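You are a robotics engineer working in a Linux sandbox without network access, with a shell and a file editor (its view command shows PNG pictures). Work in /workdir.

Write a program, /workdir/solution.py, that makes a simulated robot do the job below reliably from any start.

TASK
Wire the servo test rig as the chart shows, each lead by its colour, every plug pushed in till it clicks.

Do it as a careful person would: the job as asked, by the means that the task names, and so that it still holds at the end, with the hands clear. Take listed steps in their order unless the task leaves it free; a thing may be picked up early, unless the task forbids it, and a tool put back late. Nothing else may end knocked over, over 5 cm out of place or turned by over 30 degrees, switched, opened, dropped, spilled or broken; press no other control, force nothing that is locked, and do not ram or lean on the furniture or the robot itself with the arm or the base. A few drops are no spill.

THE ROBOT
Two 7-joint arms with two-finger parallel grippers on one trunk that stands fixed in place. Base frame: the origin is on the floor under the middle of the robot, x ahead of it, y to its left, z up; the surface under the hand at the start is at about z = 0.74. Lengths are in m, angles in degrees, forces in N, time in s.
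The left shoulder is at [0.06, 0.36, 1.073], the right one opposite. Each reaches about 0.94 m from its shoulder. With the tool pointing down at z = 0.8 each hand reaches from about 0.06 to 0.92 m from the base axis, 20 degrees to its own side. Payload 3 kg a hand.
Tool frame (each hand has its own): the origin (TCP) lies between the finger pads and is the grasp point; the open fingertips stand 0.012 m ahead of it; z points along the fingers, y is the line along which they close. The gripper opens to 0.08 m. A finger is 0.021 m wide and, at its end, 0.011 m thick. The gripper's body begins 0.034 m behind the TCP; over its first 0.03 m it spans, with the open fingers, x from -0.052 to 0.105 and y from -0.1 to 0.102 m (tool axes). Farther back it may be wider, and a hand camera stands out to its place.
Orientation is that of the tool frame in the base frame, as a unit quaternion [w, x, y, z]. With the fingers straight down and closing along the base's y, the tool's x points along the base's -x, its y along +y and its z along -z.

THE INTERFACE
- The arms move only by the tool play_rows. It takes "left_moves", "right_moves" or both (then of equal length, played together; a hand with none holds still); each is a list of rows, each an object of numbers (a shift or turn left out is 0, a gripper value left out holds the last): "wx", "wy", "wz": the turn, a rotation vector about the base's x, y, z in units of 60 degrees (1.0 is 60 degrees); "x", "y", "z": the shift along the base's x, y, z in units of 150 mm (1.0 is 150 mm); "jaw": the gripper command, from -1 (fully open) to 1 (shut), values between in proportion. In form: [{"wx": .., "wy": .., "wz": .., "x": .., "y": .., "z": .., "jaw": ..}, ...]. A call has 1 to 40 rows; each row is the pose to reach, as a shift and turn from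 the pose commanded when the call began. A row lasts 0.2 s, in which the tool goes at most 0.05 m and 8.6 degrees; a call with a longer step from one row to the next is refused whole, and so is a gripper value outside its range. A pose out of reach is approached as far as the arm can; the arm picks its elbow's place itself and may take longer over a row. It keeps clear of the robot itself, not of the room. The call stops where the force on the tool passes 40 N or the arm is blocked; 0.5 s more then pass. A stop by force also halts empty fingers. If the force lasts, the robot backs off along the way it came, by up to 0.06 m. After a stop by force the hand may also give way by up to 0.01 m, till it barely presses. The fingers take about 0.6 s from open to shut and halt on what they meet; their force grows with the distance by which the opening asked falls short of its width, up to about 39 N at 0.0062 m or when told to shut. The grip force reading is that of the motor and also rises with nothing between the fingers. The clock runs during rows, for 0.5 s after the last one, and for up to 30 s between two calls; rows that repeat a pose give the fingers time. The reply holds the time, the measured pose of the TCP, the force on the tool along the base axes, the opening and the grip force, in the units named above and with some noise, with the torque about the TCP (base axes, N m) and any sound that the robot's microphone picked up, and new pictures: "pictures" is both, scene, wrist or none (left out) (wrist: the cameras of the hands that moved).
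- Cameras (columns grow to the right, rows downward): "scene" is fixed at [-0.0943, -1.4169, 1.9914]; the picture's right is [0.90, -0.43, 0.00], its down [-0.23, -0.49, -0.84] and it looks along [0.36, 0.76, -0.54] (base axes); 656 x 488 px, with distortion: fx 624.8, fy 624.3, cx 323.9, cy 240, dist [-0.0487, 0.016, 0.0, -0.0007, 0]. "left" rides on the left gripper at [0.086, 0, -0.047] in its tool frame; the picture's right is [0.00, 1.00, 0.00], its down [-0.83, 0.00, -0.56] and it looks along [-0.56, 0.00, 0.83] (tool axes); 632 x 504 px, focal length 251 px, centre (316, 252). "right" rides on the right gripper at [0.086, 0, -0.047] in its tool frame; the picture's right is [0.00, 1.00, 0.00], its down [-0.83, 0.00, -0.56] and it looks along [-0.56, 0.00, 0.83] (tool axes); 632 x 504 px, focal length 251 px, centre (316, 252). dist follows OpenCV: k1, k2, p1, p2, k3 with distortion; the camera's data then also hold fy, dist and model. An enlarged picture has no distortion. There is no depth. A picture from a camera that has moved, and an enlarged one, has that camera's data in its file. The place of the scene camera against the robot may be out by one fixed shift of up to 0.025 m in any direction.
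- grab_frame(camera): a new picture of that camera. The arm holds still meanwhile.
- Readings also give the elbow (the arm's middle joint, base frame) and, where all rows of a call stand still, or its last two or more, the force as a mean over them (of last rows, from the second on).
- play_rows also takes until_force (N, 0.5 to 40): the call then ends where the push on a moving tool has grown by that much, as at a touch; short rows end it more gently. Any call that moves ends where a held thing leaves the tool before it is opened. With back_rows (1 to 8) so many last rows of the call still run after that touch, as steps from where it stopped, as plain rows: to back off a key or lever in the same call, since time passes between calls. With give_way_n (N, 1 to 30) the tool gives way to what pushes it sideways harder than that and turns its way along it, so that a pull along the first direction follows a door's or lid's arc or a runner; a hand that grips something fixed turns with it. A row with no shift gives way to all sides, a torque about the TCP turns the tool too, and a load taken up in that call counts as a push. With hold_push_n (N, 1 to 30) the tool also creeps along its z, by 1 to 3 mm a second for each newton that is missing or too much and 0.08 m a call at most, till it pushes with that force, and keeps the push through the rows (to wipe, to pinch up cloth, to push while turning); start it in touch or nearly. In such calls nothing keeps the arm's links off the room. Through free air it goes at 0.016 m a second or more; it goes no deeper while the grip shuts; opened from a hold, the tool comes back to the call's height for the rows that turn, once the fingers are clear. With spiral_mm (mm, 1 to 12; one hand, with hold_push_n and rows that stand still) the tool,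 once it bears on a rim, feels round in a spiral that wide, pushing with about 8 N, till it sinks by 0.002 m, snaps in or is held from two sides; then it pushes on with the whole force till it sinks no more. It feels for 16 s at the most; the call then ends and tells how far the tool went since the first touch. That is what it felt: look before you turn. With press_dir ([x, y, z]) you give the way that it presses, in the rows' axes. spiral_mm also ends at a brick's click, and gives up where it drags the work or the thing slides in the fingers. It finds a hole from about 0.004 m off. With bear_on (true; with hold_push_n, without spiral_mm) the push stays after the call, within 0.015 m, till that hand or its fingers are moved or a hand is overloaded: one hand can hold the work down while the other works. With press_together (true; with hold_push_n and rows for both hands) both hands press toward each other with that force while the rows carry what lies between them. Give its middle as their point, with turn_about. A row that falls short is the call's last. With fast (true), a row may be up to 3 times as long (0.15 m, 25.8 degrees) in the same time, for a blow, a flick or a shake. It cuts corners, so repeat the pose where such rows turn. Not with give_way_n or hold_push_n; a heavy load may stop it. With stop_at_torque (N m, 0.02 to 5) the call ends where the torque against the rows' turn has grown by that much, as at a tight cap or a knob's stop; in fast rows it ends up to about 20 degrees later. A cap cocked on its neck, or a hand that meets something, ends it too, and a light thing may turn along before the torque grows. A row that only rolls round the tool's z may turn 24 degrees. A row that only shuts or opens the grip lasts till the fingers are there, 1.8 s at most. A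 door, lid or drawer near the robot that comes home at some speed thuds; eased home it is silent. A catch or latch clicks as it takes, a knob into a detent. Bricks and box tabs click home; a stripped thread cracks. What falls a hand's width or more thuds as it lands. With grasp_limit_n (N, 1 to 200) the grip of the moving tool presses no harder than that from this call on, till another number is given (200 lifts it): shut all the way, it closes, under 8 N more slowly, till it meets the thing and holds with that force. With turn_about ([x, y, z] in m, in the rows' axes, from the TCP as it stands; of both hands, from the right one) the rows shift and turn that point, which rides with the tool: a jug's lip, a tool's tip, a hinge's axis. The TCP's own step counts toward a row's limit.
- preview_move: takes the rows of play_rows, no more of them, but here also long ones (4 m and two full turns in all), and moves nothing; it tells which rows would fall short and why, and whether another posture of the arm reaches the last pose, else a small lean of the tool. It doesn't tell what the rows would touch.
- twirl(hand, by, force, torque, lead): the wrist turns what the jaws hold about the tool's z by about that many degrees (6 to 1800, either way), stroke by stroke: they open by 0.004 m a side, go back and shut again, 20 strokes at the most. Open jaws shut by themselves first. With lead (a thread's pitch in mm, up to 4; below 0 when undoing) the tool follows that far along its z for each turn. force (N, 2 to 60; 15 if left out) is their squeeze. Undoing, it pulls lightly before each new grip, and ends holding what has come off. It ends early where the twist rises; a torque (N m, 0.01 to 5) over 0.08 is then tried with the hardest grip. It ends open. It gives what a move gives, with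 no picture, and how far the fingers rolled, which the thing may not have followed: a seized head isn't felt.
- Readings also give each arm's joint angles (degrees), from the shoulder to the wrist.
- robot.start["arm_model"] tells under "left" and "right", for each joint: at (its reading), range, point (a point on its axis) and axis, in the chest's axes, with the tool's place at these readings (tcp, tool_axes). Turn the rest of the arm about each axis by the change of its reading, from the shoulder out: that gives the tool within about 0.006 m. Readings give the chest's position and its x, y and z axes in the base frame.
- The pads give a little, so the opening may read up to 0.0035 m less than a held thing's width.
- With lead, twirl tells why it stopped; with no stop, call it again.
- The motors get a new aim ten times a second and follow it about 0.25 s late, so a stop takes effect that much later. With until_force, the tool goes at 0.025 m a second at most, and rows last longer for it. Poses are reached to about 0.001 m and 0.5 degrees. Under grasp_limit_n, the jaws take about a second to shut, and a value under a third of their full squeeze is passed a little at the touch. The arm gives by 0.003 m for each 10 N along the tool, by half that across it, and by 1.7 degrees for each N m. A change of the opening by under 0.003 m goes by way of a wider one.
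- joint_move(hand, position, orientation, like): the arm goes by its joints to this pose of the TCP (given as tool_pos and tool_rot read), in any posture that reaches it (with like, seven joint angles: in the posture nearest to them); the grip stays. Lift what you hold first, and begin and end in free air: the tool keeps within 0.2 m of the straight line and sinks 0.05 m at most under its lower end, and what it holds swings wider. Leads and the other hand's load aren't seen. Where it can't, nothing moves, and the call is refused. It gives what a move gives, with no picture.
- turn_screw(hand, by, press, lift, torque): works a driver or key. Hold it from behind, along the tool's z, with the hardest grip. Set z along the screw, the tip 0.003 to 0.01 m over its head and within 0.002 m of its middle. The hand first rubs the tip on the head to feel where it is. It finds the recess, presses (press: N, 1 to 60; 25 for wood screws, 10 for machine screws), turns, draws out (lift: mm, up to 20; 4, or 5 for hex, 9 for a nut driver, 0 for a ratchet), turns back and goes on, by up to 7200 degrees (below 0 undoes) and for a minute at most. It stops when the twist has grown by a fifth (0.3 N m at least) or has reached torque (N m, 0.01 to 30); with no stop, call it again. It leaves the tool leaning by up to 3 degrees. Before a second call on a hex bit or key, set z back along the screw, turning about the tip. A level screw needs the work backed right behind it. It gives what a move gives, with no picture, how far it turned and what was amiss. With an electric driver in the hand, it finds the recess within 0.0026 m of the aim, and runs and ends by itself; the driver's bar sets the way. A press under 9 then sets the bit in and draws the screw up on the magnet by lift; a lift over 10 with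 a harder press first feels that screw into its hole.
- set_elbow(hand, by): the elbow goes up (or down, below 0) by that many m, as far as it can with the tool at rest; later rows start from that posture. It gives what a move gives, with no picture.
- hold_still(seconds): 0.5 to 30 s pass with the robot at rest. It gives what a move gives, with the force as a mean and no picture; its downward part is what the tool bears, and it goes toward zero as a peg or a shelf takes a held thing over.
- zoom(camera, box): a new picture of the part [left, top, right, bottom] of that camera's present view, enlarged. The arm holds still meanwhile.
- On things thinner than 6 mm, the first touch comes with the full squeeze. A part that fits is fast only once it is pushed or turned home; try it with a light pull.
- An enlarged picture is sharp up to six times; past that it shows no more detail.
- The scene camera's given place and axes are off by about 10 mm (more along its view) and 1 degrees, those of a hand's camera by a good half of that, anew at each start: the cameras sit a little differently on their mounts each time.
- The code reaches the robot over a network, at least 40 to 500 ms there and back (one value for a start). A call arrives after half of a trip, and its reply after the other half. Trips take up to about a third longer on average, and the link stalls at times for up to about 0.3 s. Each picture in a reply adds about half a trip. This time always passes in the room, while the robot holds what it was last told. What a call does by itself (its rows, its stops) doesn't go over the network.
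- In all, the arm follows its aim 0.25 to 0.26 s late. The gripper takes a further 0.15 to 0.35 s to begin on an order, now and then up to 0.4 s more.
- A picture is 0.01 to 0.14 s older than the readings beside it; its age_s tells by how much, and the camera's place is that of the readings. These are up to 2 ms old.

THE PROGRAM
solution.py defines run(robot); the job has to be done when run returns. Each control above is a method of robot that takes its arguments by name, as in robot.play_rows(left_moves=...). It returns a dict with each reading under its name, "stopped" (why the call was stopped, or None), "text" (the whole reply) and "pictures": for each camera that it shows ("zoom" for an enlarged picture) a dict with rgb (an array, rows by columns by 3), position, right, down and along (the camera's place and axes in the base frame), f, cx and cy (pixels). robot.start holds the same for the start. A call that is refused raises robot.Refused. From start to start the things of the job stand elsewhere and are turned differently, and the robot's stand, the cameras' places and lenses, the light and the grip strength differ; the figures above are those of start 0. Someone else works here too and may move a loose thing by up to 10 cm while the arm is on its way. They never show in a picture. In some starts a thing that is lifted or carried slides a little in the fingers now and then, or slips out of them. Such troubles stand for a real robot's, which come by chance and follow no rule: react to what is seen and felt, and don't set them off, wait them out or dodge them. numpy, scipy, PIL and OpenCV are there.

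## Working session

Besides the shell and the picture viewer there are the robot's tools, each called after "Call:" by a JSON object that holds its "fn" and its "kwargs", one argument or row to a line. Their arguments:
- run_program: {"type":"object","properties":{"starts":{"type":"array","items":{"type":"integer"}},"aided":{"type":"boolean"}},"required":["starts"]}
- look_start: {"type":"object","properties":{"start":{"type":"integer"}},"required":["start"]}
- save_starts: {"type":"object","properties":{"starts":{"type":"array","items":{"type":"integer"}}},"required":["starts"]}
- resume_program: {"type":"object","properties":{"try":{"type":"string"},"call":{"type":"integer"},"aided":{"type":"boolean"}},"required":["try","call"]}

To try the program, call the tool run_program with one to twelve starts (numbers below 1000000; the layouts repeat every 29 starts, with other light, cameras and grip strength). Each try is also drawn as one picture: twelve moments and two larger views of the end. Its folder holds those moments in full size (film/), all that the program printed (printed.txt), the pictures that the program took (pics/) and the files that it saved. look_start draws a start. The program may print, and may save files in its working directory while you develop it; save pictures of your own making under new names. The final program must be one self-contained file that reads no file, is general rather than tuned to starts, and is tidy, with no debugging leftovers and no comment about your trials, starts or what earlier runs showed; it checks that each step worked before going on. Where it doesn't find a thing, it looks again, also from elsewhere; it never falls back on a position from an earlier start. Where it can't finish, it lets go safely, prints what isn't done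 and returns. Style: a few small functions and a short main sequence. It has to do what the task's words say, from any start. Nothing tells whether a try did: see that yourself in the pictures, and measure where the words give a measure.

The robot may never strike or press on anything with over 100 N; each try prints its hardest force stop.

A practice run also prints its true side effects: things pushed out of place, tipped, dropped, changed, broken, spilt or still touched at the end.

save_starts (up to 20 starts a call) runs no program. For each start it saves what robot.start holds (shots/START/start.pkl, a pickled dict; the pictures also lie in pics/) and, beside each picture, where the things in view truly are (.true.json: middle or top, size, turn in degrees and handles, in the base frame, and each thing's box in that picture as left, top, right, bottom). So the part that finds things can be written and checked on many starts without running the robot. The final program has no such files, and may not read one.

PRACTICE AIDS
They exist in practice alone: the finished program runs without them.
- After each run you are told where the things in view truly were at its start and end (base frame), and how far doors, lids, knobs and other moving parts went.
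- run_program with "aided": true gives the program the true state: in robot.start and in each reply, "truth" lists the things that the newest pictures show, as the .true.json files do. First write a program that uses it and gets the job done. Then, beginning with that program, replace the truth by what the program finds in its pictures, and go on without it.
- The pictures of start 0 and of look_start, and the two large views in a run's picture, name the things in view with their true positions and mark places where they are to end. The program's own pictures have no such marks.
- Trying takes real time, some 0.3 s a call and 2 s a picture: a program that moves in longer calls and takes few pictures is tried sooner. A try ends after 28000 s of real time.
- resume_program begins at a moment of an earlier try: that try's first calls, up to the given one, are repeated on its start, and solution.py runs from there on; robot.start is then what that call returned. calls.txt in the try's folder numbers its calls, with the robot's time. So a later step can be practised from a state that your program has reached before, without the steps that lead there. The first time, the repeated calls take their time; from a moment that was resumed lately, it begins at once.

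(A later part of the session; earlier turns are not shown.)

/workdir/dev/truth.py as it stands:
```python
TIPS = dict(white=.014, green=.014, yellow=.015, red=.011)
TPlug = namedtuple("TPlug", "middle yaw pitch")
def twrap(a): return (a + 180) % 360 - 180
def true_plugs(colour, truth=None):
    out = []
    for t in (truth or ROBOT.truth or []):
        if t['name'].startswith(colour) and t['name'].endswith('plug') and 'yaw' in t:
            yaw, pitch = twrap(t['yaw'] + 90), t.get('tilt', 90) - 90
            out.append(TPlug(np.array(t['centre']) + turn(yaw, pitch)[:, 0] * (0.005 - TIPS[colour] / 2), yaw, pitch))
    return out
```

```bash
cd /workdir; ls; ls runs; wc -l src/*.py dev/*.py; cat src/a_base.py src/c_hand.py
```

```text
dev
pics
runs
shots
solution.py
src
start0
003_start0
004_start0
004_start13
004_start2
005_start0
006_start0
007_start0
008_start0
008_start1
008_start3
009_start0
010_start1
010_start12
010_start13
010_start15
010_start16
010_start17
010_start25
010_start26
010_start5
010_start9
011_start103
011_start211
011_start29
011_start302
011_start41
011_start48
  112 src/a_base.py
   62 src/b_rig.py
  109 src/c_hand.py
  154 src/d_see.py
  265 src/e_plan.py
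  115 dev/aided1.py
   49 dev/ba.py
   99 dev/c_hand_old.py
   30 dev/data.py
   27 dev/e1.py
   14 dev/e2.py
   31 dev/e3.py
   31 dev/e4.py
   23 dev/e5.py
   29 dev/e6.py
   61 dev/lib0.py
   18 dev/mont.py
   42 dev/proxy.py
   34 dev/q.py
   22 dev/q2.py
   24 dev/q3.py
   17 dev/q4.py
   25 dev/stub_see.py
   14 dev/t1.py
   10 dev/t2.py
   17 dev/t3.py
   31 dev/t4.py
   46 dev/t5.py
   10 dev/truth.py
 1521 total
"""Wire the servo test rig as its chart shows, each plug pushed in till it clicks.

The leads are first laid out clear of the rig, since a springy lead shoves its loose plug against the
modules when the other plug is carried to its socket. Lengths are in m, angles in degrees, forces in N.
"""
from collections import namedtuple
from contextlib import suppress

import cv2
import numpy as np
from scipy.optimize import least_squares
from scipy.spatial.transform import Rotation

UP = np.array([0.0, 0.0, 1.0])
CAMERA_AT = np.array([0.086, 0.0, -0.047])
CAMERA_AXES = np.array([[0, 1, 0], [-0.8268, 0, -0.5625], [-0.5625, 0, 0.8268]]).T
TILT = 15.0

# A socket: its place to the left of POWER, half width and half height, corner radius, its panel's brightness.
Socket = namedtuple("Socket", "left half corner panel")
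SOCKETS = {
    "emergency stop OUT": Socket(0.220, (0.0023, 0.0023), 0.0023, 0.9),
    "power unit OUT": Socket(0.130, (0.0033, 0.0033), 0.0033, 1.0),
    "controller STOP": Socket(0.048, (0.0023, 0.0023), 0.0023, 0.35),
    "controller POWER": Socket(0.0, (0.0033, 0.0033), 0.0033, 0.35),
    "controller BUS": Socket(-0.048, (0.0065, 0.0045), 0.0, 0.35),
    "wrist servo IN": Socket(-0.118, (0.0065, 0.0045), 0.0, 0.05),
    "wrist servo OUT": Socket(-0.162, (0.0065, 0.0045), 0.0, 0.05),
    "base servo IN": Socket(-0.228, (0.0065, 0.0045), 0.0, 0.05),
    "base servo OUT": Socket(-0.272, (0.0065, 0.0045), 0.0, 0.05),
}
SOCKET_HEIGHT = 0.042

# The chart: a lead's sockets, the length of its plugs' tips, its side of the rig and its tone against the bench.
Lead = namedtuple("Lead", "colour first second tip side hue darkest")
YELLOW = Lead("yellow", "controller STOP", "emergency stop OUT", 0.015, 1, (1.5, 0.48), -2.5)
WHITE = Lead("white", "wrist servo IN", "base servo OUT", 0.014, -1, (0.3, 0.03), -0.6)
GREEN = Lead("green", "controller BUS", "base servo IN", 0.014, -1, (-0.07, 0.6), -2.0)
RED = Lead("red", "controller POWER", "power unit OUT", 0.011, 1, (1.2, -0.45), -2.5)
LEADS = (YELLOW, WHITE, GREEN, RED)

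# A plug: the middle of its body, where it points and how far its nose is raised.
Plug = namedtuple("Plug", "middle yaw pitch")
BODY = np.array([0.0135, 0.008, 0.0075])


def wrap(angle):
    return (angle + 180) % 360 - 180


def turn(yaw, tilt=0.0, roll=0.0):
    """Axes (forward, left, up) after a turn to the left, a lift of the nose and a roll."""
    return Rotation.from_euler("ZYX", [yaw, -tilt, roll], degrees=True).as_matrix()


def tool_axes(yaw, tilt=TILT, roll=0.0):
    """The tool's axes with the fingers down and leaning forward by tilt, the camera behind them."""
    return turn(yaw, 0.0, roll) @ turn(0.0, tilt) @ np.diag([-1.0, 1.0, -1.0])


def grid(origin, rows, columns, size, step):
    """Points on a plane round origin, as a picture of half sizes `size` whose axes are rows and columns."""
    a, b = (np.arange(-round(s / step), round(s / step) + 1) * step for s in size)
    return origin + a[:, None, None] * rows + b[None, :, None] * columns


class View:
    """A hand camera's picture, with the pose of the tool it was taken at and the error of the mount."""

    def __init__(self, picture, tcp, mount, bench_tone=None):
        axes = np.stack([picture[k] for k in ("right", "down", "along")], 1)
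        self.tool = Rotation.from_matrix(axes @ CAMERA_AXES.T).as_matrix()
        self.tcp, self.rgb, self.f = np.array(tcp), picture["rgb"].astype(np.float32), picture["f"]
        self.centre, self.bench_tone = np.array([picture["cx"], picture["cy"]]) - 0.5, bench_tone
        self.set_mount(mount)

    def set_mount(self, mount):
        self.eye = self.tcp + self.tool @ (CAMERA_AT + mount[:3])
        self.axes = self.tool @ Rotation.from_rotvec(mount[3:]).as_matrix() @ CAMERA_AXES

    def project(self, points):
        local = (points - self.eye) @ self.axes
        return self.f * local[..., :2] / np.maximum(local[..., 2:], 1e-3) + self.centre

    def on_plane(self, pixels, point, normal):
        rays = np.c_[(pixels - self.centre) / self.f, np.ones(len(pixels))] @ self.axes.T
        return self.eye + rays * ((point - self.eye) @ normal / (rays @ normal))[:, None]

    def sample(self, points, image=None):
        """The picture's colours at these points, NaN outside it."""
        return cv2.remap(self.rgb if image is None else image, self.project(points).astype(np.float32), None,
                         cv2.INTER_LINEAR, borderMode=cv2.BORDER_CONSTANT, borderValue=(np.nan,) * 3)


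class Rig:
    """Where the rig stands: the POWER socket and the turn of the front panels."""

    def __init__(self, pose):
        self.pose, self.origin, self.yaw = np.array(pose), np.array(pose[:3]), pose[3]
        self.axes, self.bench = turn(pose[3]), pose[2] - SOCKET_HEIGHT
        self.ahead = self.axes[:, 0]

    def point(self, ahead, left, up=0.0):
        return self.origin + self.axes @ [ahead, left, up]

    def local(self, points):
        return (points - self.origin) @ self.axes

    def socket(self, name):
        return self.point(0.0, SOCKETS[name].left)


class Hand:
    """One arm with its camera. Poses are the TCP's place and the yaw, tilt and roll of tool_axes."""

    def __init__(self, robot, side):
        self.robot, self.side, self.sign = robot, side, 1 if side == "left" else -1
        self.mount, self.rig, self.bench_tone = np.zeros(6), None, None
        self.read(robot.start)

    def read(self, reply):
        w, x, y, z = reply[self.side + "_tool_rot"]
        self.tcp, self.axes = np.array(reply[self.side + "_tool_pos"]), Rotation.from_quat([x, y, z, w]).as_matrix()
        yaw, roll, pitch = Rotation.from_matrix(self.axes * [-1, 1, -1]).as_euler("ZXY", degrees=True)
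        self.angles, self.joints = np.array([yaw, -pitch, roll]), reply[self.side + "_joint angles"]
        self.force, self.width = np.array(reply[self.side + "_force"]), reply[self.side + "_grip_width"]
        self.clicked = any(line.startswith("heard") and ("snap" in line or "click" in line)
                           for line in reply["text"].splitlines())
        return not reply["stopped"] and "out of reach" not in reply["text"]

    def play(self, shifts, spins=None, opening=None, **options):
        """Play rows given in m and degrees; False if they were cut short."""
        spins = np.zeros_like(shifts) if spins is None else spins
        jaw = {} if opening is None else {"jaw": float(1 - opening / 0.04)}
        rows = [dict(zip(("x", "y", "z", "wx", "wy", "wz"), row.tolist()), **jaw)
                for row in np.c_[np.divide(shifts, 0.15), np.divide(spins, 60)]]
        return self.read(self.robot.play_rows(**{self.side + "_moves": rows}, **options))

    def shift(self, by, step=0.02, **options):
        count = int(np.clip(np.ceil(np.linalg.norm(by) / step), 1, 40))
        return self.play(np.linspace(0, 1, count + 1)[1:, None] * by, **options)

    def holds_plug(self):
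        return 0.013 < self.width < 0.0165

    def grip(self, opening):
        self.play(np.zeros((1, 3)), opening=opening)

    def move(self, to, yaw=None, tilt=None, roll=0.0, step=0.04, **options):
        """Go straight to a pose; a yaw or tilt left out stays."""
        way = np.array(to) - self.tcp
        change = np.array([0.0 if new is None else new - old for old, new in zip(self.angles, (yaw, tilt, roll))])
        count = np.clip(np.ceil(max(np.linalg.norm(way) / step, np.linalg.norm(change) / 7)), 1, 39)
        parts = np.r_[np.linspace(0, 1, int(count) + 1)[1:], 1]
        spins = [Rotation.from_matrix(tool_axes(*self.angles + part * change) @ self.axes.T).as_rotvec(degrees=True)
                 for part in parts]
        return self.play(parts[:, None] * way, spins, **options)

    def settle(self, to, yaw, tilt):
        """Move, then work off what the arm falls short by."""
        for _ in range(4):
            if not self.move(to, yaw, tilt, step=0.01):
                return False
            if np.linalg.norm(to - self.tcp) < 0.0006:
                break
        return True

    def look(self, at=None, radius=None):
        """A picture; with `at`, an enlarged one of what lies within radius of that point."""
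        if at is None:
            picture = self.robot.grab_frame(camera=self.side)["pictures"][self.side]
        else:
            lens = self.robot.start["pictures"][self.side]
            whole = View(lens, self.tcp, self.mount)
            whole.tool = self.axes
            whole.set_mount(self.mount)
            size = np.array(lens["rgb"].shape[1::-1])
            half = size / 2 * np.clip(2 * whole.f * radius / ((at - whole.eye) @ whole.axes[:, 2]) / size[1], 1 / 6, 0.95)
            middle = np.clip(whole.project(at), half, size - half)
            box = np.r_[middle - half, middle + half].round().astype(int).tolist()
            picture = self.robot.zoom(camera=self.side, box=box)["pictures"]["zoom"]
        return View(picture, self.tcp, self.mount, self.bench_tone)

    def face(self, point, distance, yaw, tilt, roll=0.0, **options):
        """Put the camera at this distance from a point, looking at it."""
        axes = tool_axes(yaw, tilt, roll)
        return self.move(point - axes @ (distance * CAMERA_AXES[:, 2] + CAMERA_AT), yaw, tilt, roll, **options)

    def rise(self, height):
        if self.tcp[2] < height:
            self.shift((height - self.tcp[2]) * UP)

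    def raise_elbow(self):
        """Undo the sideways drift of the elbow, which would run the joints into their ends. Only in free air."""
        if abs(self.joints[2]) > 20:
            x, y, z, w = Rotation.from_matrix(self.axes).as_quat().tolist()
            with suppress(self.robot.Refused):
                self.read(self.robot.joint_move(hand=self.side, position=self.tcp.tolist(), orientation=[w, x, y, z],
                                                like=[15, 28, 0, 90, 0, 86, 15]))

    def go_home(self):
        self.rise(0.9)
        self.move([0.52, 0.36 * self.sign, 1.05], 0.0, 0.0)
        self.raise_elbow()


class Arms:
    """Both hands: one works while the other waits at home."""

    def __init__(self, robot):
        self.busy, self.idle = Hand(robot, "left"), Hand(robot, "right")
        self.idle.go_home()

    def nearest(self, *points):
        """The hand that reaches all these points best."""
        busy, idle = (max(np.hypot(x - 0.06, y - 0.36 * hand.sign) for x, y, _ in points)
                      for hand in (self.busy, self.idle))
        if idle < busy - 0.04:
            self.busy.go_home()
            self.busy, self.idle = self.idle, self.busy
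        return self.busy
```

```bash
cd /workdir; cat src/e_plan.py; cat dev/proxy.py; cat dev/build.sh
```

```text
def calibrate(hand, known):
    """Find the rig, the camera's mount error and the bench's tone; True if the views agree."""
    for across in (0.1, 0.0, 0.2):
        hand.face(np.array([0.74, across * hand.sign, 0.76]), 0.32, 0.0, 0.0, opening=0.08)
        overview = hand.look()
        rig = spot_rig(overview) or known
        if rig is None:
            continue
        middle, views = rig.point(0.0, 0.05 if hand.sign > 0 else -0.12), []
        for pose in ((0.22, 0, 0, 0), (0.19, -30, 15, 0), (0.17, -10, 22, 20), (0.15, 0, 32, 0),
                     (0.17, 10, 22, -20), (0.19, 30, 15, 0)):
            hand.face(middle, *pose)
            views.append(hand.look())
        fit = fit_rig(views, rig)
        log('calib', hand.side, rig.pose, len(fit_rig.found), fit and fit[0].pose, fit and fit[1])  # dev
        if fit is not None:
            hand.rig, hand.mount = fit
            hand.bench_tone = bench_tone(overview, hand.rig)
            return True
    return False


def survey(arms, ahead, left):
    """A picture of the bench round a place before the rig, from above."""
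    point = arms.busy.rig.point(ahead, left, -SOCKET_HEIGHT)
    hand = arms.nearest(point)
    hand.rise(0.87)
    hand.face(point, 0.33, hand.rig.yaw, -25.0, opening=0.08)
    hand.raise_elbow()
    return hand.look()


def find_plugs(arms, lead, count):
    """The lead's plugs that lie on the bench, looked for from further places while some are missing."""
    found = []
    for ahead, outward in ((-0.12, 0.17), (-0.12, 0.02), (-0.22, 0.25), (-0.27, 0.1)):
        seen = loose_plugs(survey(arms, ahead, outward * lead.side), arms.busy.rig, lead)
        found += [new for new in seen if all(np.linalg.norm(new.middle - old.middle) > 0.015 for old in found)]
        log('find', ROBOT.n, lead.colour, count, [(round(float(s), 2), *np.round(arms.busy.rig.local(p.middle)[:2] * 1e3).astype(int).tolist(), round(p.yaw)) for s, p in loose_plugs.found if s > .5])  # dev
        if len(found) >= count:
            break
    return found[:count]


def unseated(arms, lead):
    """The lead's sockets without a plug fully in, each with how far one stands out or None if it is empty."""
    names = (lead.first, lead.second)
    left = np.mean([SOCKETS[name].left for name in names])
    hand = arms.nearest(arms.busy.rig.point(0.0, left))
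    hand.rise(0.87)
    hand.move(hand.rig.point(-0.025, left, 0.17), hand.rig.yaw, -3.0)
    view = hand.look(hand.rig.point(-0.03, left), 0.105)
    gaps = {name: socket_gap(view, hand.rig, lead, name) for name in names}
    log('gaps', ROBOT.n, lead.colour, [(socket_gap(view, hand.rig, lead, n) is not None, np.round(np.array(socket_gap.score) * [1, 1e3], 2).tolist()) for n in names])  # dev
    return {name: gap for name, gap in gaps.items() if gap is None or gap > 0.003}


def has_room(hand, tcp, yaw):
    """Whether the wrist can turn that far and the hand, down on the bench, stays clear of the rig."""
    outline = np.array([[0.039, 0.045, 0], [0.039, -0.045, 0], [0.02, 0.102, 0], [0.02, -0.102, 0], [-0.11, 0, 0]])
    return -120 < yaw * hand.sign < 100 and hand.rig.local(tcp + outline @ turn(yaw).T)[:, 0].max() < -0.003


def plan_grip(hand, plug, flip=0):
    """The TCP's place and yaw for a grip on the plug from behind (with flip 180, from in front), or None."""
    facing = wrap(plug.yaw - flip)
    for back, skew in ((0.0035, 0), (0.0035, 7), (0.0035, 14), (0.007, 7), (0.007, 17)):
        tcp = plug.middle - back * turn(facing)[:, 0] + 0.0085 * UP
        yaw = facing - np.clip(facing - hand.rig.yaw, -skew, skew)
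        if has_room(hand, tcp, yaw):
            return tcp, yaw
    return None


def grasp(hand, tcp, yaw):
    """Come down on a plug and close; a cable caught with it is left by gripping a little higher."""
    if not hand.move(tcp + 0.025 * UP, yaw, TILT):
        return False
    ok = hand.move(tcp, yaw, TILT, until_force=6)
    hand.grip(0.0)
    log('   grasp', ROBOT.n, hand.side, tcp, 'yaw', yaw, 'ok', ok, hand.tcp - tcp, 'width', hand.width)  # dev
    if hand.width > 0.0165:
        hand.grip(0.03)
        hand.shift(0.004 * UP)
        hand.grip(0.0)
    return hand.holds_plug()


def pick(hand, lead, plug, flip=0, higher=0.0):
    """Look at the plug again from close by, grip it and lift it."""
    grip = plan_grip(hand, plug, flip)
    for _ in range(3):
        if not hand.move(grip[0] + turn(grip[1]) @ [-0.02, 0, 0.07], grip[1], TILT, opening=0.034):
            return False
        expected, plug = plug, lying_plug(hand.look(plug.middle, 0.05), hand.rig, lead, plug)
        grip = plug and plan_grip(hand, plug, flip)
        if grip is None or lying_plug.score < .85: log('   close look', ROBOT.n, lying_plug.score, plug)  # dev
        if grip is None:
            return False
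        if np.linalg.norm(plug.middle - expected.middle) < 0.01 and abs(wrap(plug.yaw - expected.yaw)) < 20:
            break
    return grasp(hand, grip[0] + higher * UP, grip[1]) and hand.shift(0.028 * UP, step=0.01)


def let_go(hand):
    hand.grip(0.03)
    hand.shift(0.05 * UP - 0.008 * hand.rig.ahead, step=0.012)


def put_down(hand, spot, yaw):
    """Carry the held plug to a spot, first away from the rig, and lower it onto the bench."""
    start, height = hand.tcp, hand.rig.bench + 0.045
    aside = [min(spot[0], start[0]), start[1] + (spot[1] - start[1]) / 4, max(start[2], height)]
    carried = (hand.move(aside, hand.angles[0] + (yaw - hand.angles[0]) / 3, TILT, step=0.02)
               and hand.move([*spot[:2], height], yaw, TILT, step=0.02))
    if hand.holds_plug():
        hand.shift((hand.rig.bench + 0.018 - hand.tcp[2]) * UP, until_force=5)
    return carried and hand.holds_plug()


def drag_by_cable(arms, lead, plug):
    """Draw a plug away from the rig, where the hand has no room for it, by its cable."""
    view = survey(arms, -0.12, arms.busy.rig.local(plug.middle)[1])
    hand = arms.busy
    for point, heading in list(cable_points(view, hand.rig, lead, plug))[1:]:
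        yaw = wrap(2 * heading) / 2
        tcp, yaw = np.r_[point[:2], hand.rig.bench + 0.014], yaw - np.clip(yaw, -30, 30)
        if has_room(hand, tcp, yaw) and hand.move(tcp + 0.07 * UP, yaw, TILT, opening=0.028):
            hand.move(tcp, yaw, TILT, until_force=4)
            hand.grip(0.0)
            log('   cable', ROBOT.n, tcp, yaw, hand.tcp - tcp, hand.width)  # dev
            if hand.width > 0.0005:
                hand.shift(0.006 * UP)
                hand.shift(-0.08 * hand.rig.ahead, until_force=5)
            let_go(hand)
            return
    log('   no cable grip', ROBOT.n)  # dev


def move_plug(arms, lead, plug, spot, yaw):
    """Lay a plug at a spot, pointing this way; False if it only got part of the way."""
    hand = arms.nearest(plug.middle, spot)
    for flip in (0, 180):
        if plan_grip(hand, plug, flip):
            laid = pick(hand, lead, plug, flip, 0.003) and put_down(hand, spot, np.clip(wrap(yaw - flip), -95, 95))
            let_go(hand)
            return laid
    drag_by_cable(arms, lead, plug)
    return False


def lay_out(arms, lead, towards, ahead, outward, yaw):
    """Move the plug that lies farthest in a direction to a spot given from the lead's first socket."""
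    rig = arms.busy.rig
    spot = rig.point(ahead, SOCKETS[lead.first].left + lead.side * outward)
    for _ in range(3):
        plugs = sorted(find_plugs(arms, lead, 2), key=lambda plug: rig.local(plug.middle)[:2] @ towards)
        if not plugs or move_plug(arms, lead, plugs[-1], spot, rig.yaw + lead.side * yaw):
            return


def push_home(hand):
    """Feel for the hole and push the held plug in; True if it clicked."""
    hand.play(np.zeros((10, 3)), hold_push_n=18, spiral_mm=5, press_dir=hand.rig.ahead.tolist())
    return hand.clicked


def measure_hold(hand, lead, name):
    """The tilt that levels the held plug and the way from the TCP to its nose, or None if it sits badly."""
    if not hand.move(hand.rig.point(-0.115, SOCKETS[name].left, 0.025), hand.rig.yaw, -10.0, step=0.025):
        return None
    view = hand.look(hand.tcp + 0.008 * hand.axes[:, 2], 0.024)
    plug = held_plug(view, hand.rig, lead, hand.angles[1] - TILT)
    log('   held', ROBOT.n, hand.side, held_plug.score, hand.width, plug and (hand.angles[1] - plug.pitch), plug and turn(hand.rig.yaw, plug.pitch).T @ (plug.middle - hand.tcp))  # dev
    if plug is None:
        return None
    level = hand.angles[1] - plug.pitch
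    tilt = np.clip(level, TILT - 1, TILT + 9)
    nose = plug.middle + (BODY[0] + lead.tip) * turn(plug.yaw, plug.pitch)[:, 0]
    nose = tool_axes(0.0, tilt) @ (hand.axes.T @ (nose - hand.tcp) * [1, 0, 1])
    fine = abs(tilt - level) < 4.5 and -0.001 < nose[0] - BODY[0] - lead.tip < 0.014 and -0.016 < nose[2] < -0.005
    return (tilt, hand.rig.axes @ nose) if fine else None


def plug_in(hand, lead, name):
    """Carry the held plug to its socket and push it in; True if it clicked."""
    rig = hand.rig
    hand.rise(rig.origin[2] + 0.025)
    for _ in range(3):
        hold = hand.holds_plug() and measure_hold(hand, lead, name)
        if not hold:
            return False
        tilt, touching = hold[0], rig.socket(name) - hold[1]
        if not (hand.move(touching - 0.015 * rig.ahead, rig.yaw, tilt, step=0.015)
                and hand.settle(touching - 0.005 * rig.ahead, rig.yaw, tilt)):
            return False
        ok = push_home(hand)
        log('   push', ROBOT.n, name, ok, hand.tcp - touching - lead.tip * rig.ahead, hand.width)  # dev
        if ok:
            return True
        hand.shift(-0.03 * rig.ahead, step=0.005)
    return False


def push_again(arms, name, gap):
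    """Take hold of a plug that stands out of its socket and push it home."""
    hand = arms.nearest(arms.busy.rig.socket(name))
    tcp = hand.rig.point(-BODY[0] - gap - 0.005, SOCKETS[name].left, 0.009)
    if hand.move(tcp + 0.07 * UP, hand.rig.yaw, TILT, opening=0.03) and grasp(hand, tcp, hand.rig.yaw):
        push_home(hand)
    log('   again', ROBOT.n, name, hand.clicked)  # dev
    let_go(hand)


def connect(arms, lead, name, plug):
    """Put a loose plug into its socket, or else lay it where the next try can take it well."""
    rig, outward = arms.busy.rig, lead.side if name == lead.second else -lead.side
    hand = arms.nearest(plug.middle, rig.socket(name))
    spot, yaw = rig.point(-0.21, SOCKETS[name].left), rig.yaw + 60 * outward
    if plan_grip(hand, plug) is None:
        move_plug(arms, lead, plug, spot, yaw)
        return
    if pick(hand, lead, plug) and not plug_in(hand, lead, name) and hand.holds_plug():
        put_down(hand, spot, yaw)
    let_go(hand)


def wire(arms, lead, undone):
    """Work on a lead till both its plugs are seen to be home, or no more can be done."""
    for _ in range(8):
        name, gap = next(iter(undone.items()))
        if gap is not None:
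            push_again(arms, name, gap)
        else:
            plugs, socket = find_plugs(arms, lead, list(undone.values()).count(None)), arms.busy.rig.socket(name)
            if not plugs:
                return
            connect(arms, lead, name, min(plugs, key=lambda plug: np.linalg.norm(plug.middle - socket)))
        undone = unseated(arms, lead)
        if not undone:
            return


def run(robot):
    arms = Arms(robot)
    for y in (0.4, -0.4):
        hand = arms.nearest([0.7, y, 0.8])
        if not calibrate(hand, arms.idle.rig):
            hand.go_home()
            print("Not done: the rig's sockets were not found, so no lead is plugged in.")
            return
    for outer, inner in ((GREEN, WHITE), (RED, YELLOW)):
        lay_out(arms, outer, [0, -outer.side], -0.29, 0.10, -60)
        lay_out(arms, outer, [1, 0], -0.27, 0.36, 70)
        lay_out(arms, inner, [0, inner.side], -0.18, 0.22, 70)
    todo = {lead: dict.fromkeys((lead.first, lead.second)) for lead in LEADS}
    for _ in range(3):
        for lead, undone in todo.items():
            wire(arms, lead, undone)
        todo = {lead: undone for lead in LEADS[::-1] if (undone := unseated(arms, lead))}
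        if not todo:
            break
    arms.busy.go_home()
    for lead, undone in todo.items():
        print(f"Not done: the {lead.colour} lead is not home in {' and '.join(undone)}.")
import pickle as _pickle, time as _time
_logf = open('log.txt', 'w')
def log(*a):
    print(*[np.round(x, 4).tolist() if isinstance(x, np.ndarray) else round(float(x), 4) if isinstance(x, float) else x for x in a], file=_logf, flush=True)
class Proxy:
    def __init__(s, robot):
        s.r, s.start, s.Refused, s.last, s.shots, s.n, s.tag = robot, robot.start, robot.Refused, robot.start, [], 0, ''
        s.elbow_ = 0; s.truth = robot.start.get('truth'); s.calls = open('moves.txt', 'w')
    def __getattr__(s, name):
        def call(**kw):
            r = getattr(s.r, name)(**kw)
            if name != 'preview_move': s.n += 1
            if 'truth' in r: s.truth = r['truth']
            if 'clock' in r:
                s.last = r
                h = 'left' if 'left_moves' in kw or kw.get('hand') == 'left' else 'right'
                extra = [l for l in r['text'].split('\n') if not l.startswith(('left_', 'right_', 'chest', 'clock', 'truth', 'left joints', 'right joints', 'stop'))]
                s.elbow = max(getattr(s, 'elbow_', 0), r['left_elbow'][1]); s.elbow_ = s.elbow
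                if any(('reach' in l or 'heard' in l and 'snap' not in l) for l in extra): log('   !', s.n, [l[:160] for l in extra])
                print(s.n, r['clock'], h[0], r[h + '_tool_pos'], 'F', r[h + '_force'], 'w', r[h + '_grip_width'], 'j', [round(a) for a in r[h + '_joint angles']], (r['stopped'] or '')[:110], *extra, file=s.calls, flush=True)
                if r['stopped'] and 'as much as was asked' not in r['stopped'] and 'it sank' not in r['stopped']: log('   !!', s.n, r['stopped'][:150])
            for k, p in (r.get('pictures') or {}).items():
                h = kw.get('camera', k)
                meta = {a: b for a, b in p.items() if a != 'rgb'}
                import inspect
                who = [f.function for f in inspect.stack()[1:5]]
                s.shots.append(dict(meta, n=s.n, kind=k, side=h, who=who, tag=s.tag, pos=s.last.get(h + '_tool_pos'), rot=s.last.get(h + '_tool_rot'), width=s.last.get(h + '_grip_width'), truth=s.truth,
                                    tone=HANDS[h].bench_tone if h in HANDS else None, mount=HANDS[h].mount.copy() if h in HANDS else None, rig=HANDS[h].rig.pose if h in HANDS and HANDS[h].rig else None))
                _pickle.dump(s.shots, open('shots.pkl', 'wb'))
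            return r
        return call
HANDS = {}
_init = Hand.__init__
def _hook(self, robot, side):
    _init(self, robot, side); HANDS[side] = self
Hand.__init__ = _hook
_run = run
def run(robot):
    global ROBOT
    ROBOT = Proxy(robot); t = _time.time()
    try: _run(ROBOT)
    finally: log('real time', round(_time.time() - t), 'calls', ROBOT.n, 'pictures', len(ROBOT.shots), 'elbow', ROBOT.elbow_)
#!/bin/bash
cd /workdir
python3 - "$@" <<'P'
import sys
parts=[open(f'src/{n}.py').read().strip('\n') for n in ('a_base','b_rig','d_see','c_hand','e_plan')]
s='\n\n\n'.join(parts)+'\n'
if sys.argv[1:]==['final']:
    s=''.join(l for l in s.splitlines(True) if not l.rstrip().endswith('# dev'))
else:
    s+=''.join(open(f).read() for f in ['dev/truth.py']+sys.argv[1:]+['dev/proxy.py'])
compile(s,'solution.py','exec'); open('solution.py','w').write(s)
P
```

```bash
cd /workdir; cat src/b_rig.py src/d_see.py; cat dev/data.py dev/mont.py dev/truth.py
```

```text
def spot_rig(view, bench=0.74):
    """A rough place of the rig from the foot of the blue controller, or None."""
    points = grid(np.array([0.72, 0.05, bench + 0.004]), np.eye(3)[0], np.eye(3)[1], (0.22, 0.45), 0.001)
    top = view.sample(points)
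    red, green, blue = np.moveaxis(np.nan_to_num(top / np.nanmedian(top[:200], (0, 1))), 2, 0)
    mask = ((red < 0.6 * blue) & (green < 0.8 * blue) & (blue > 0.25)).astype(np.uint8)
    _, labels, stats, _ = cv2.connectedComponentsWithStats(cv2.morphologyEx(mask, cv2.MORPH_CLOSE, np.ones((5, 5))))
    for label in 1 + np.argsort(-stats[1:, cv2.CC_STAT_AREA])[:3]:
        blob = points[labels == label]
        front = np.percentile(blob[:, 0], 1)
        foot = blob[blob[:, 0] < front + 0.01, 1]
        if len(blob) > 3000 and 0.13 < np.ptp(foot) < 0.175:
            return Rig([front, (foot.min() + foot.max()) / 2, bench + SOCKET_HEIGHT, 0.0])
    return None


def match_socket(view, rig, name, reach, step=0.00025):
    """The pixel where the socket shows within reach of its expected place, or None."""
    socket, middle = SOCKETS[name], rig.socket(name)
    size = np.array(socket.half[::-1]) + 0.0035
    off = np.abs(grid(np.zeros(2), np.eye(2)[1], np.eye(2)[0], size, step)) - socket.half + socket.corner
    outside = np.linalg.norm(np.maximum(off, 0), axis=2) + np.minimum(off.max(2), 0) - socket.corner
    drawn = np.interp(outside, np.array([-0.5, 0.5, 2.3, 3.3]) * step, [0, 1, 1, socket.panel]).astype(np.float32)
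    pixel = np.linalg.norm(middle - view.eye) / view.f / step
    slant = max((middle - view.eye) @ rig.axes[:, 0] / np.linalg.norm(middle - view.eye), 0.3)
    drawn = cv2.GaussianBlur(drawn, (0, 0), 0.7 * pixel, sigmaY=0.7 * pixel / slant)
    seen = view.sample(grid(middle, UP, rig.axes[:, 1], size + reach, step)).mean(2)
    if np.isnan(seen).any():
        return None
    score = cv2.matchTemplate(seen, drawn, cv2.TM_CCOEFF_NORMED)
    i, j = np.unravel_index(score[1:-1, 1:-1].argmax(), np.subtract(score.shape, 2))
    peak = score[i:i + 3, j:j + 3]
    if peak[1, 1] < max(0.6, peak.max()):
        return None
    fine = [(a - c) / (2 * (a - 2 * b + c)) for a, b, c in (peak[:, 1], peak[1])]
    up, left = (np.array([i, j]) + 1 + fine - np.subtract(score.shape, 1) / 2) * step
    return view.project(rig.point(0.0, socket.left + left, up))


def fit_rig(views, rig):
    """The rig's pose and the camera's mount error that best explain the sockets in all views, or None."""
    fit, unit = np.r_[rig.pose, np.zeros(6)], np.array([0.01, 0.01, 0.01, 1.0] + [0.005] * 3 + [0.01] * 3)
    start = fit.copy()

    def misses(guess, found):
        for view in views:
            view.set_mount(guess[4:])
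        rig = Rig(guess[:4])
        off = [(v.project(rig.socket(name)) - pixel) * np.linalg.norm(rig.socket(name) - v.eye) / v.f
               for v, name, pixel in found]
        return np.r_[np.ravel(off) / 0.00015, 0.3 * (guess - start) / unit]

    for reach, scale in ((0.014, 10.0), (0.006, 3.0), (0.002, 1.0)):
        misses(fit, [])
        found = [(v, name, match_socket(v, Rig(fit[:4]), name, reach)) for v in views for name in SOCKETS]
        found = [item for item in found if item[2] is not None]
        fit = least_squares(misses, fit, args=(found,), x_scale=unit, loss="cauchy", f_scale=scale).x
    good = np.linalg.norm(misses(fit, found)[:-10].reshape(-1, 2), axis=1) < 4
    fit_rig.found, fit_rig.res = found, misses(fit, found)[:-10].reshape(-1, 2) * .15  # dev
    return (Rig(fit[:4]), fit[4:]) if good.sum() >= 3.5 * len(views) else None


def tones(rgb):
    """Warmth, greenness and brightness; shading leaves the first two alone, and blown-out white counts as warm."""
    red, green, blue = np.moveaxis(np.log(rgb + 8), -1, 0)
    glare = np.clip((rgb.min(-1) - 205) / 40, 0, 1)
    return np.stack([red - blue + 0.13 * glare, green - (red + blue) / 2, (red + green + blue) / 3], -1)


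def bench_tone(view, rig):
    middle = rig.point(-0.15, rig.local(view.eye)[1], -SOCKET_HEIGHT)
    return np.nanmedian(tones(view.sample(grid(middle, *rig.axes.T[:2], (0.1, 0.25), 0.004))), (0, 1))


def colour_map(view, lead):
    """For each pixel, from 0 to 1, how surely it has the lead's colour."""
    tone, size = tones(cv2.GaussianBlur(view.rgb, (0, 0), 0.7)) - view.bench_tone, np.linalg.norm(lead.hue)
    along, across = tone[..., :2] @ lead.hue / size, tone[..., :2] @ [-lead.hue[1], lead.hue[0]] / size
    fits = (np.abs(across) < 0.07 + 0.3 * along) & (along < 1.6 * size) & (tone[..., 2] > lead.darkest)
    return (np.clip((along / size - 0.2) / 0.3, 0, 1) * fits).astype(np.float32)


def plug_parts(lead):
    """Corner points of a plug's body, boot, first bit of cable and tip, in its own axes."""
    signs = np.array([[x, y, z] for x in (-1, 1) for y in (-1, 1) for z in (-1, 1)])
    ring = np.array([[0, np.cos(a), np.sin(a)] for a in np.arange(8) * np.pi / 4])
    body = np.vstack([signs * (BODY - 0.002 + bulge) for bulge in np.r_[0.002 * np.eye(3), 0.0014 * (1 - np.eye(3))]])
    boot, cable = (np.vstack([ring * r - [BODY[0] + x, 0, 0] for x, r in ends])
                   for ends in (((0, 0.0044), (0.01, 0.0029)), ((0.01, 0.002), (0.02, 0.002))))
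    return body, boot, cable, signs * [lead.tip / 2, 0.0065, 0.0045] + [BODY[0] + lead.tip / 2, 0, 0]


class Outline:
    """Compares a plug's silhouette with a colour map round a point. The last of the parts may show any colour."""

    def __init__(self, view, colours, parts, point, radius):
        points = grid(point, *view.axes.T[:2], (radius, radius), radius / 32)
        seen = view.sample(points, colours)
        self.pixels, self.seen = view.project(points)[np.isfinite(seen)], seen[np.isfinite(seen)]
        self.view, self.parts, self.soft = view, parts, radius / 20
        self.scale = view.f / ((point - view.eye) @ view.axes[:, 2])

    def outside(self, plug):
        """For each part, how far every sample lies outside its silhouette, in m."""
        distances = []
        for part in self.parts:
            corners = self.view.project(plug.middle + part @ turn(plug.yaw, plug.pitch).T)
            hull = corners[cv2.convexHull(corners.astype(np.float32), returnPoints=False).ravel()]
            normals = (np.roll(hull, -1, 0) - hull)[:, ::-1] * [1, -1]
            normals /= np.linalg.norm(normals, axis=1, keepdims=True) + 1e-9
            distances.append((normals @ self.pixels.T - np.sum(hull * normals, 1)[:, None]).max(0) / self.scale)
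        return np.array(distances)

    def misses(self, plug):
        cover = np.clip(0.5 - self.outside(plug) / self.soft, 0, 1)
        drawn = cover[:-1].max(0)
        return drawn - self.seen * (1 - cover[-1] * (1 - drawn))

    def cost(self, plug):
        return np.sum(self.misses(plug) ** 2)

    def fit(self, pose, start, spread):
        """The best plug among all pose(values), the values being held loosely to their start."""
        best = least_squares(lambda steps: np.r_[self.misses(pose(start + steps * spread)), steps],
                             np.zeros(len(start)), method="lm", xtol=1e-3, ftol=1e-4, max_nfev=120)
        return pose(start + best.x * spread)

    def score(self, plug):
        """Near 1 where the body and the boot have the colour and what lies round the body has not."""
        away = self.outside(plug)
        around = (away.min(0) > 0.0015) & (away[0] < 0.005)
        *filled, spill = (self.seen[part].sum() / max(part.sum(), 3) for part in (*(away[:-1][:2] < -0.0008), around))
        return min(filled) - spill


def fit_lying(outline, rig, middle, yaw):
    return outline.fit(lambda v: Plug(np.r_[v[:2], rig.bench + BODY[2]], wrap(v[2]), 0.0),
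                       np.r_[middle[:2], yaw], [0.01, 0.01, 30])


def loose_plugs(view, rig, lead):
    """The lead's plugs that lie on the bench in a picture from above, the surest first."""
    middle = rig.point(-0.25, rig.local(view.eye)[1], BODY[2] - SOCKET_HEIGHT)
    points, colours, found = grid(middle, *rig.axes.T[:2], (0.24, 0.4), 0.001), colour_map(view, lead), []
    top = np.nan_to_num(view.sample(points, colours))
    blobs = cv2.GaussianBlur(top, (0, 0), 5) - cv2.GaussianBlur(top, (0, 0), 20)
    for _ in range(8):
        i, j = np.unravel_index(blobs.argmax(), blobs.shape)
        if blobs[i, j] < 0.4:
            break
        cv2.circle(blobs, (int(j), int(i)), 15, 0, -1)
        outline = Outline(view, colours, plug_parts(lead), points[i, j], 0.045)
        yaw = min(range(0, 360, 20), key=lambda yaw: outline.cost(Plug(points[i, j], yaw, 0.0)))
        plug = min((fit_lying(outline, rig, points[i, j], yaw + flip) for flip in (0, 180)), key=outline.cost)
        nose = plug.middle + (BODY[0] + lead.tip) * turn(plug.yaw)[:, 0]
        ahead, left, _ = rig.local(nose)
        if ahead < 0.006 and abs(left) < 0.52 and all(np.linalg.norm(plug.middle - old.middle) > 0.012 for _, old in found):
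            found.append((outline.score(plug), plug))
    loose_plugs.found = found  # dev
    return [plug for score, plug in sorted(found, key=lambda item: -item[0]) if score > 0.74]


def lying_plug(view, rig, lead, plug):
    """The plug's pose from a close picture, or None if it is no longer there."""
    colours = colour_map(view, lead)
    for radius in (0.05, 0.034):
        outline = Outline(view, colours, plug_parts(lead), plug.middle, radius)
        plug = fit_lying(outline, rig, plug.middle, plug.yaw)
    lying_plug.score = outline.score(plug)  # dev
    return plug if outline.score(plug) > 0.72 else None


def held_plug(view, rig, lead, pitch):
    """The plug between the fingers, whose pads hide a little of its sides, or None. Expected at this pitch."""
    def pose(values):
        return Plug(view.tcp + turn(rig.yaw, pitch) @ values[:3], rig.yaw, values[3])

    start, (body, _, _, tip) = np.array([0.0045, 0.0, -0.008, pitch]), plug_parts(lead)
    colours = colour_map(view, lead)
    for kind, size in ((cv2.MORPH_CLOSE, 0.0008), (cv2.MORPH_OPEN, 0.0065)):
        colours = cv2.morphologyEx(colours, kind, np.ones((3, round(size * view.f / 0.08) | 1)))
    outline = Outline(view, colours, (body * [1, 0.97, 1], tip), pose(start).middle, 0.022)
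    plug = outline.fit(pose, start, [0.002, 0.002, 0.003, 5])
    held_plug.score = outline.score(plug)  # dev
    return plug if outline.score(plug) > 0.6 else None


def socket_gap(view, rig, lead, name):
    """How far the lead's plug stands out of a socket, or None. Only what shows against the bench is used."""
    def pose(values):
        return Plug(rig.point(-BODY[0] - values[0], SOCKETS[name].left + values[1]), rig.yaw, 0.0)

    body, boot, _, tip = plug_parts(lead)
    outline = Outline(view, colour_map(view, lead), (body, boot, tip), pose([0.014, 0.0]).middle, 0.03)
    clear = rig.local(view.on_plane(outline.pixels, rig.bench * UP, UP))[:, 0] < -0.008
    outline.pixels, outline.seen = outline.pixels[clear], outline.seen[clear]
    gap = min(np.arange(0, lead.tip, 0.002), key=lambda gap: outline.cost(pose([gap, 0.0])))
    plug = outline.fit(pose, np.array([gap, 0.0]), [0.01, 0.001])
    gap = -rig.local(plug.middle)[0] - BODY[0]
    socket_gap.score = outline.score(plug), gap  # dev
    return gap if outline.score(plug) > 0.6 and gap < lead.tip else None


def cable_points(view, rig, lead, plug):
    """Points and headings along the cable on the bench, from the plug's boot on as far as it can be followed."""
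    colours, yaw = cv2.GaussianBlur(colour_map(view, lead), (0, 0), 1), plug.yaw
    point = plug.middle - 0.024 * turn(yaw)[:, 0] - 0.004 * UP
    for _ in range(28):
        yaws = yaw + np.arange(-40, 41, 4)
        ways = np.array([-turn(yaw)[:, 0] for yaw in yaws])
        seen = np.nan_to_num(view.sample(point + ways[:, None] * np.linspace(0.003, 0.012, 7)[:, None], colours)).mean(1)
        if seen.max() < 0.4:
            return
        yaw = np.average(yaws, weights=seen > 0.9 * seen.max())
        point = point - 0.008 * turn(yaw)[:, 0]
        yield point, wrap(yaw)
import pickle, glob, cv2, numpy as np
def shots(run):
    S = pickle.load(open(f'/workdir/runs/{run}/shots.pkl', 'rb'))
    F = sorted(f for f in glob.glob(f'/workdir/runs/{run}/pics/*.png') + glob.glob(f'/workdir/runs/{run}/pics/*.jpg') if '/000_' not in f)
    assert len(F) == len(S), (len(F), len(S))
    for s, f in zip(S, F): s['file'] = f
    return S
def rgb(s): return cv2.imread(s['file'])[..., ::-1].copy()
import os
def load(*parts):
    g = {}
    exec(''.join(open(f'/workdir/{p}').read() + '\n' for p in parts), g)
    return g
def view(g, s, mount=None):
    p = dict(s, rgb=rgb(s))
    return g['View'](p, s['pos'], s['mount'] if mount is None else mount)
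def runs(prefix): return sorted(os.path.basename(d) for d in glob.glob(f'/workdir/runs/{prefix}_start*'))
def prep(g, run, S, k, M):
    s = S[k]; v = view(g, s, M[run, s['side']] if M else None); rig = g['Rig'](s['rig'])
    f = [x for x in S if x['who'][1] == 'find_plugs' and x['side'] == s['side']][0]
    v.bench_tone = g['bench_tone'](view(g, f, M[run, s['side']] if M else None), rig)
    return v, rig
def overlay(g, v, lead, plugs, show_map=False):
    im = v.rgb[..., ::-1].astype(np.uint8).copy()
    if show_map: im = (im * .45 + g['colour_map'](v, lead)[..., None] * 140).astype(np.uint8)
    for p, col in plugs:
        for part in g['plug_parts'](lead)[:2]:
            c = v.project(p.middle + part @ g['turn'](p.yaw, p.pitch).T)
            cv2.polylines(im, [(cv2.convexHull(c.astype(np.float32)) * 16).astype(np.int32)], True, col, 1, cv2.LINE_AA, 4)
    return im
import sys, cv2, numpy as np
def mont(files, out, cols=3, rot=True, scale=1.0):
    ims=[]
    for f in files:
        im=cv2.imread(f) if isinstance(f,str) else f
        if rot and im.shape[1]==632: im=cv2.rotate(im,cv2.ROTATE_180)
        c=np.zeros((504,656,3),np.uint8); h,w=im.shape[:2]
        if h>504 or w>656:
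            k=min(504/h,656/w); im=cv2.resize(im,None,fx=k,fy=k,interpolation=cv2.INTER_AREA); h,w=im.shape[:2]
        c[:h,:w]=im[:504,:656]
        if isinstance(f,str): cv2.putText(c,f.split('/')[-1],(5,20),0,.6,(0,255,255),2)
        ims.append(c)
    while len(ims)%cols: ims.append(np.zeros_like(ims[0]))
    o=np.vstack([np.hstack(ims[i:i+cols]) for i in range(0,len(ims),cols)])
    if scale!=1: o=cv2.resize(o,None,fx=scale,fy=scale,interpolation=cv2.INTER_AREA)
    cv2.imwrite(out,o)
if __name__=='__main__':
    mont(sys.argv[3:], '/workdir/pics/m.png', int(sys.argv[1]), True, float(sys.argv[2]))
TIPS = dict(white=.014, green=.014, yellow=.015, red=.011)
TPlug = namedtuple("TPlug", "middle yaw pitch")
def twrap(a): return (a + 180) % 360 - 180
def true_plugs(colour, truth=None):
    out = []
    for t in (truth or ROBOT.truth or []):
        if t['name'].startswith(colour) and t['name'].endswith('plug') and 'yaw' in t:
            yaw, pitch = twrap(t['yaw'] + 90), t.get('tilt', 90) - 90
            out.append(TPlug(np.array(t['centre']) + turn(yaw, pitch)[:, 0] * (0.005 - TIPS[colour] / 2), yaw, pitch))
    return out
```

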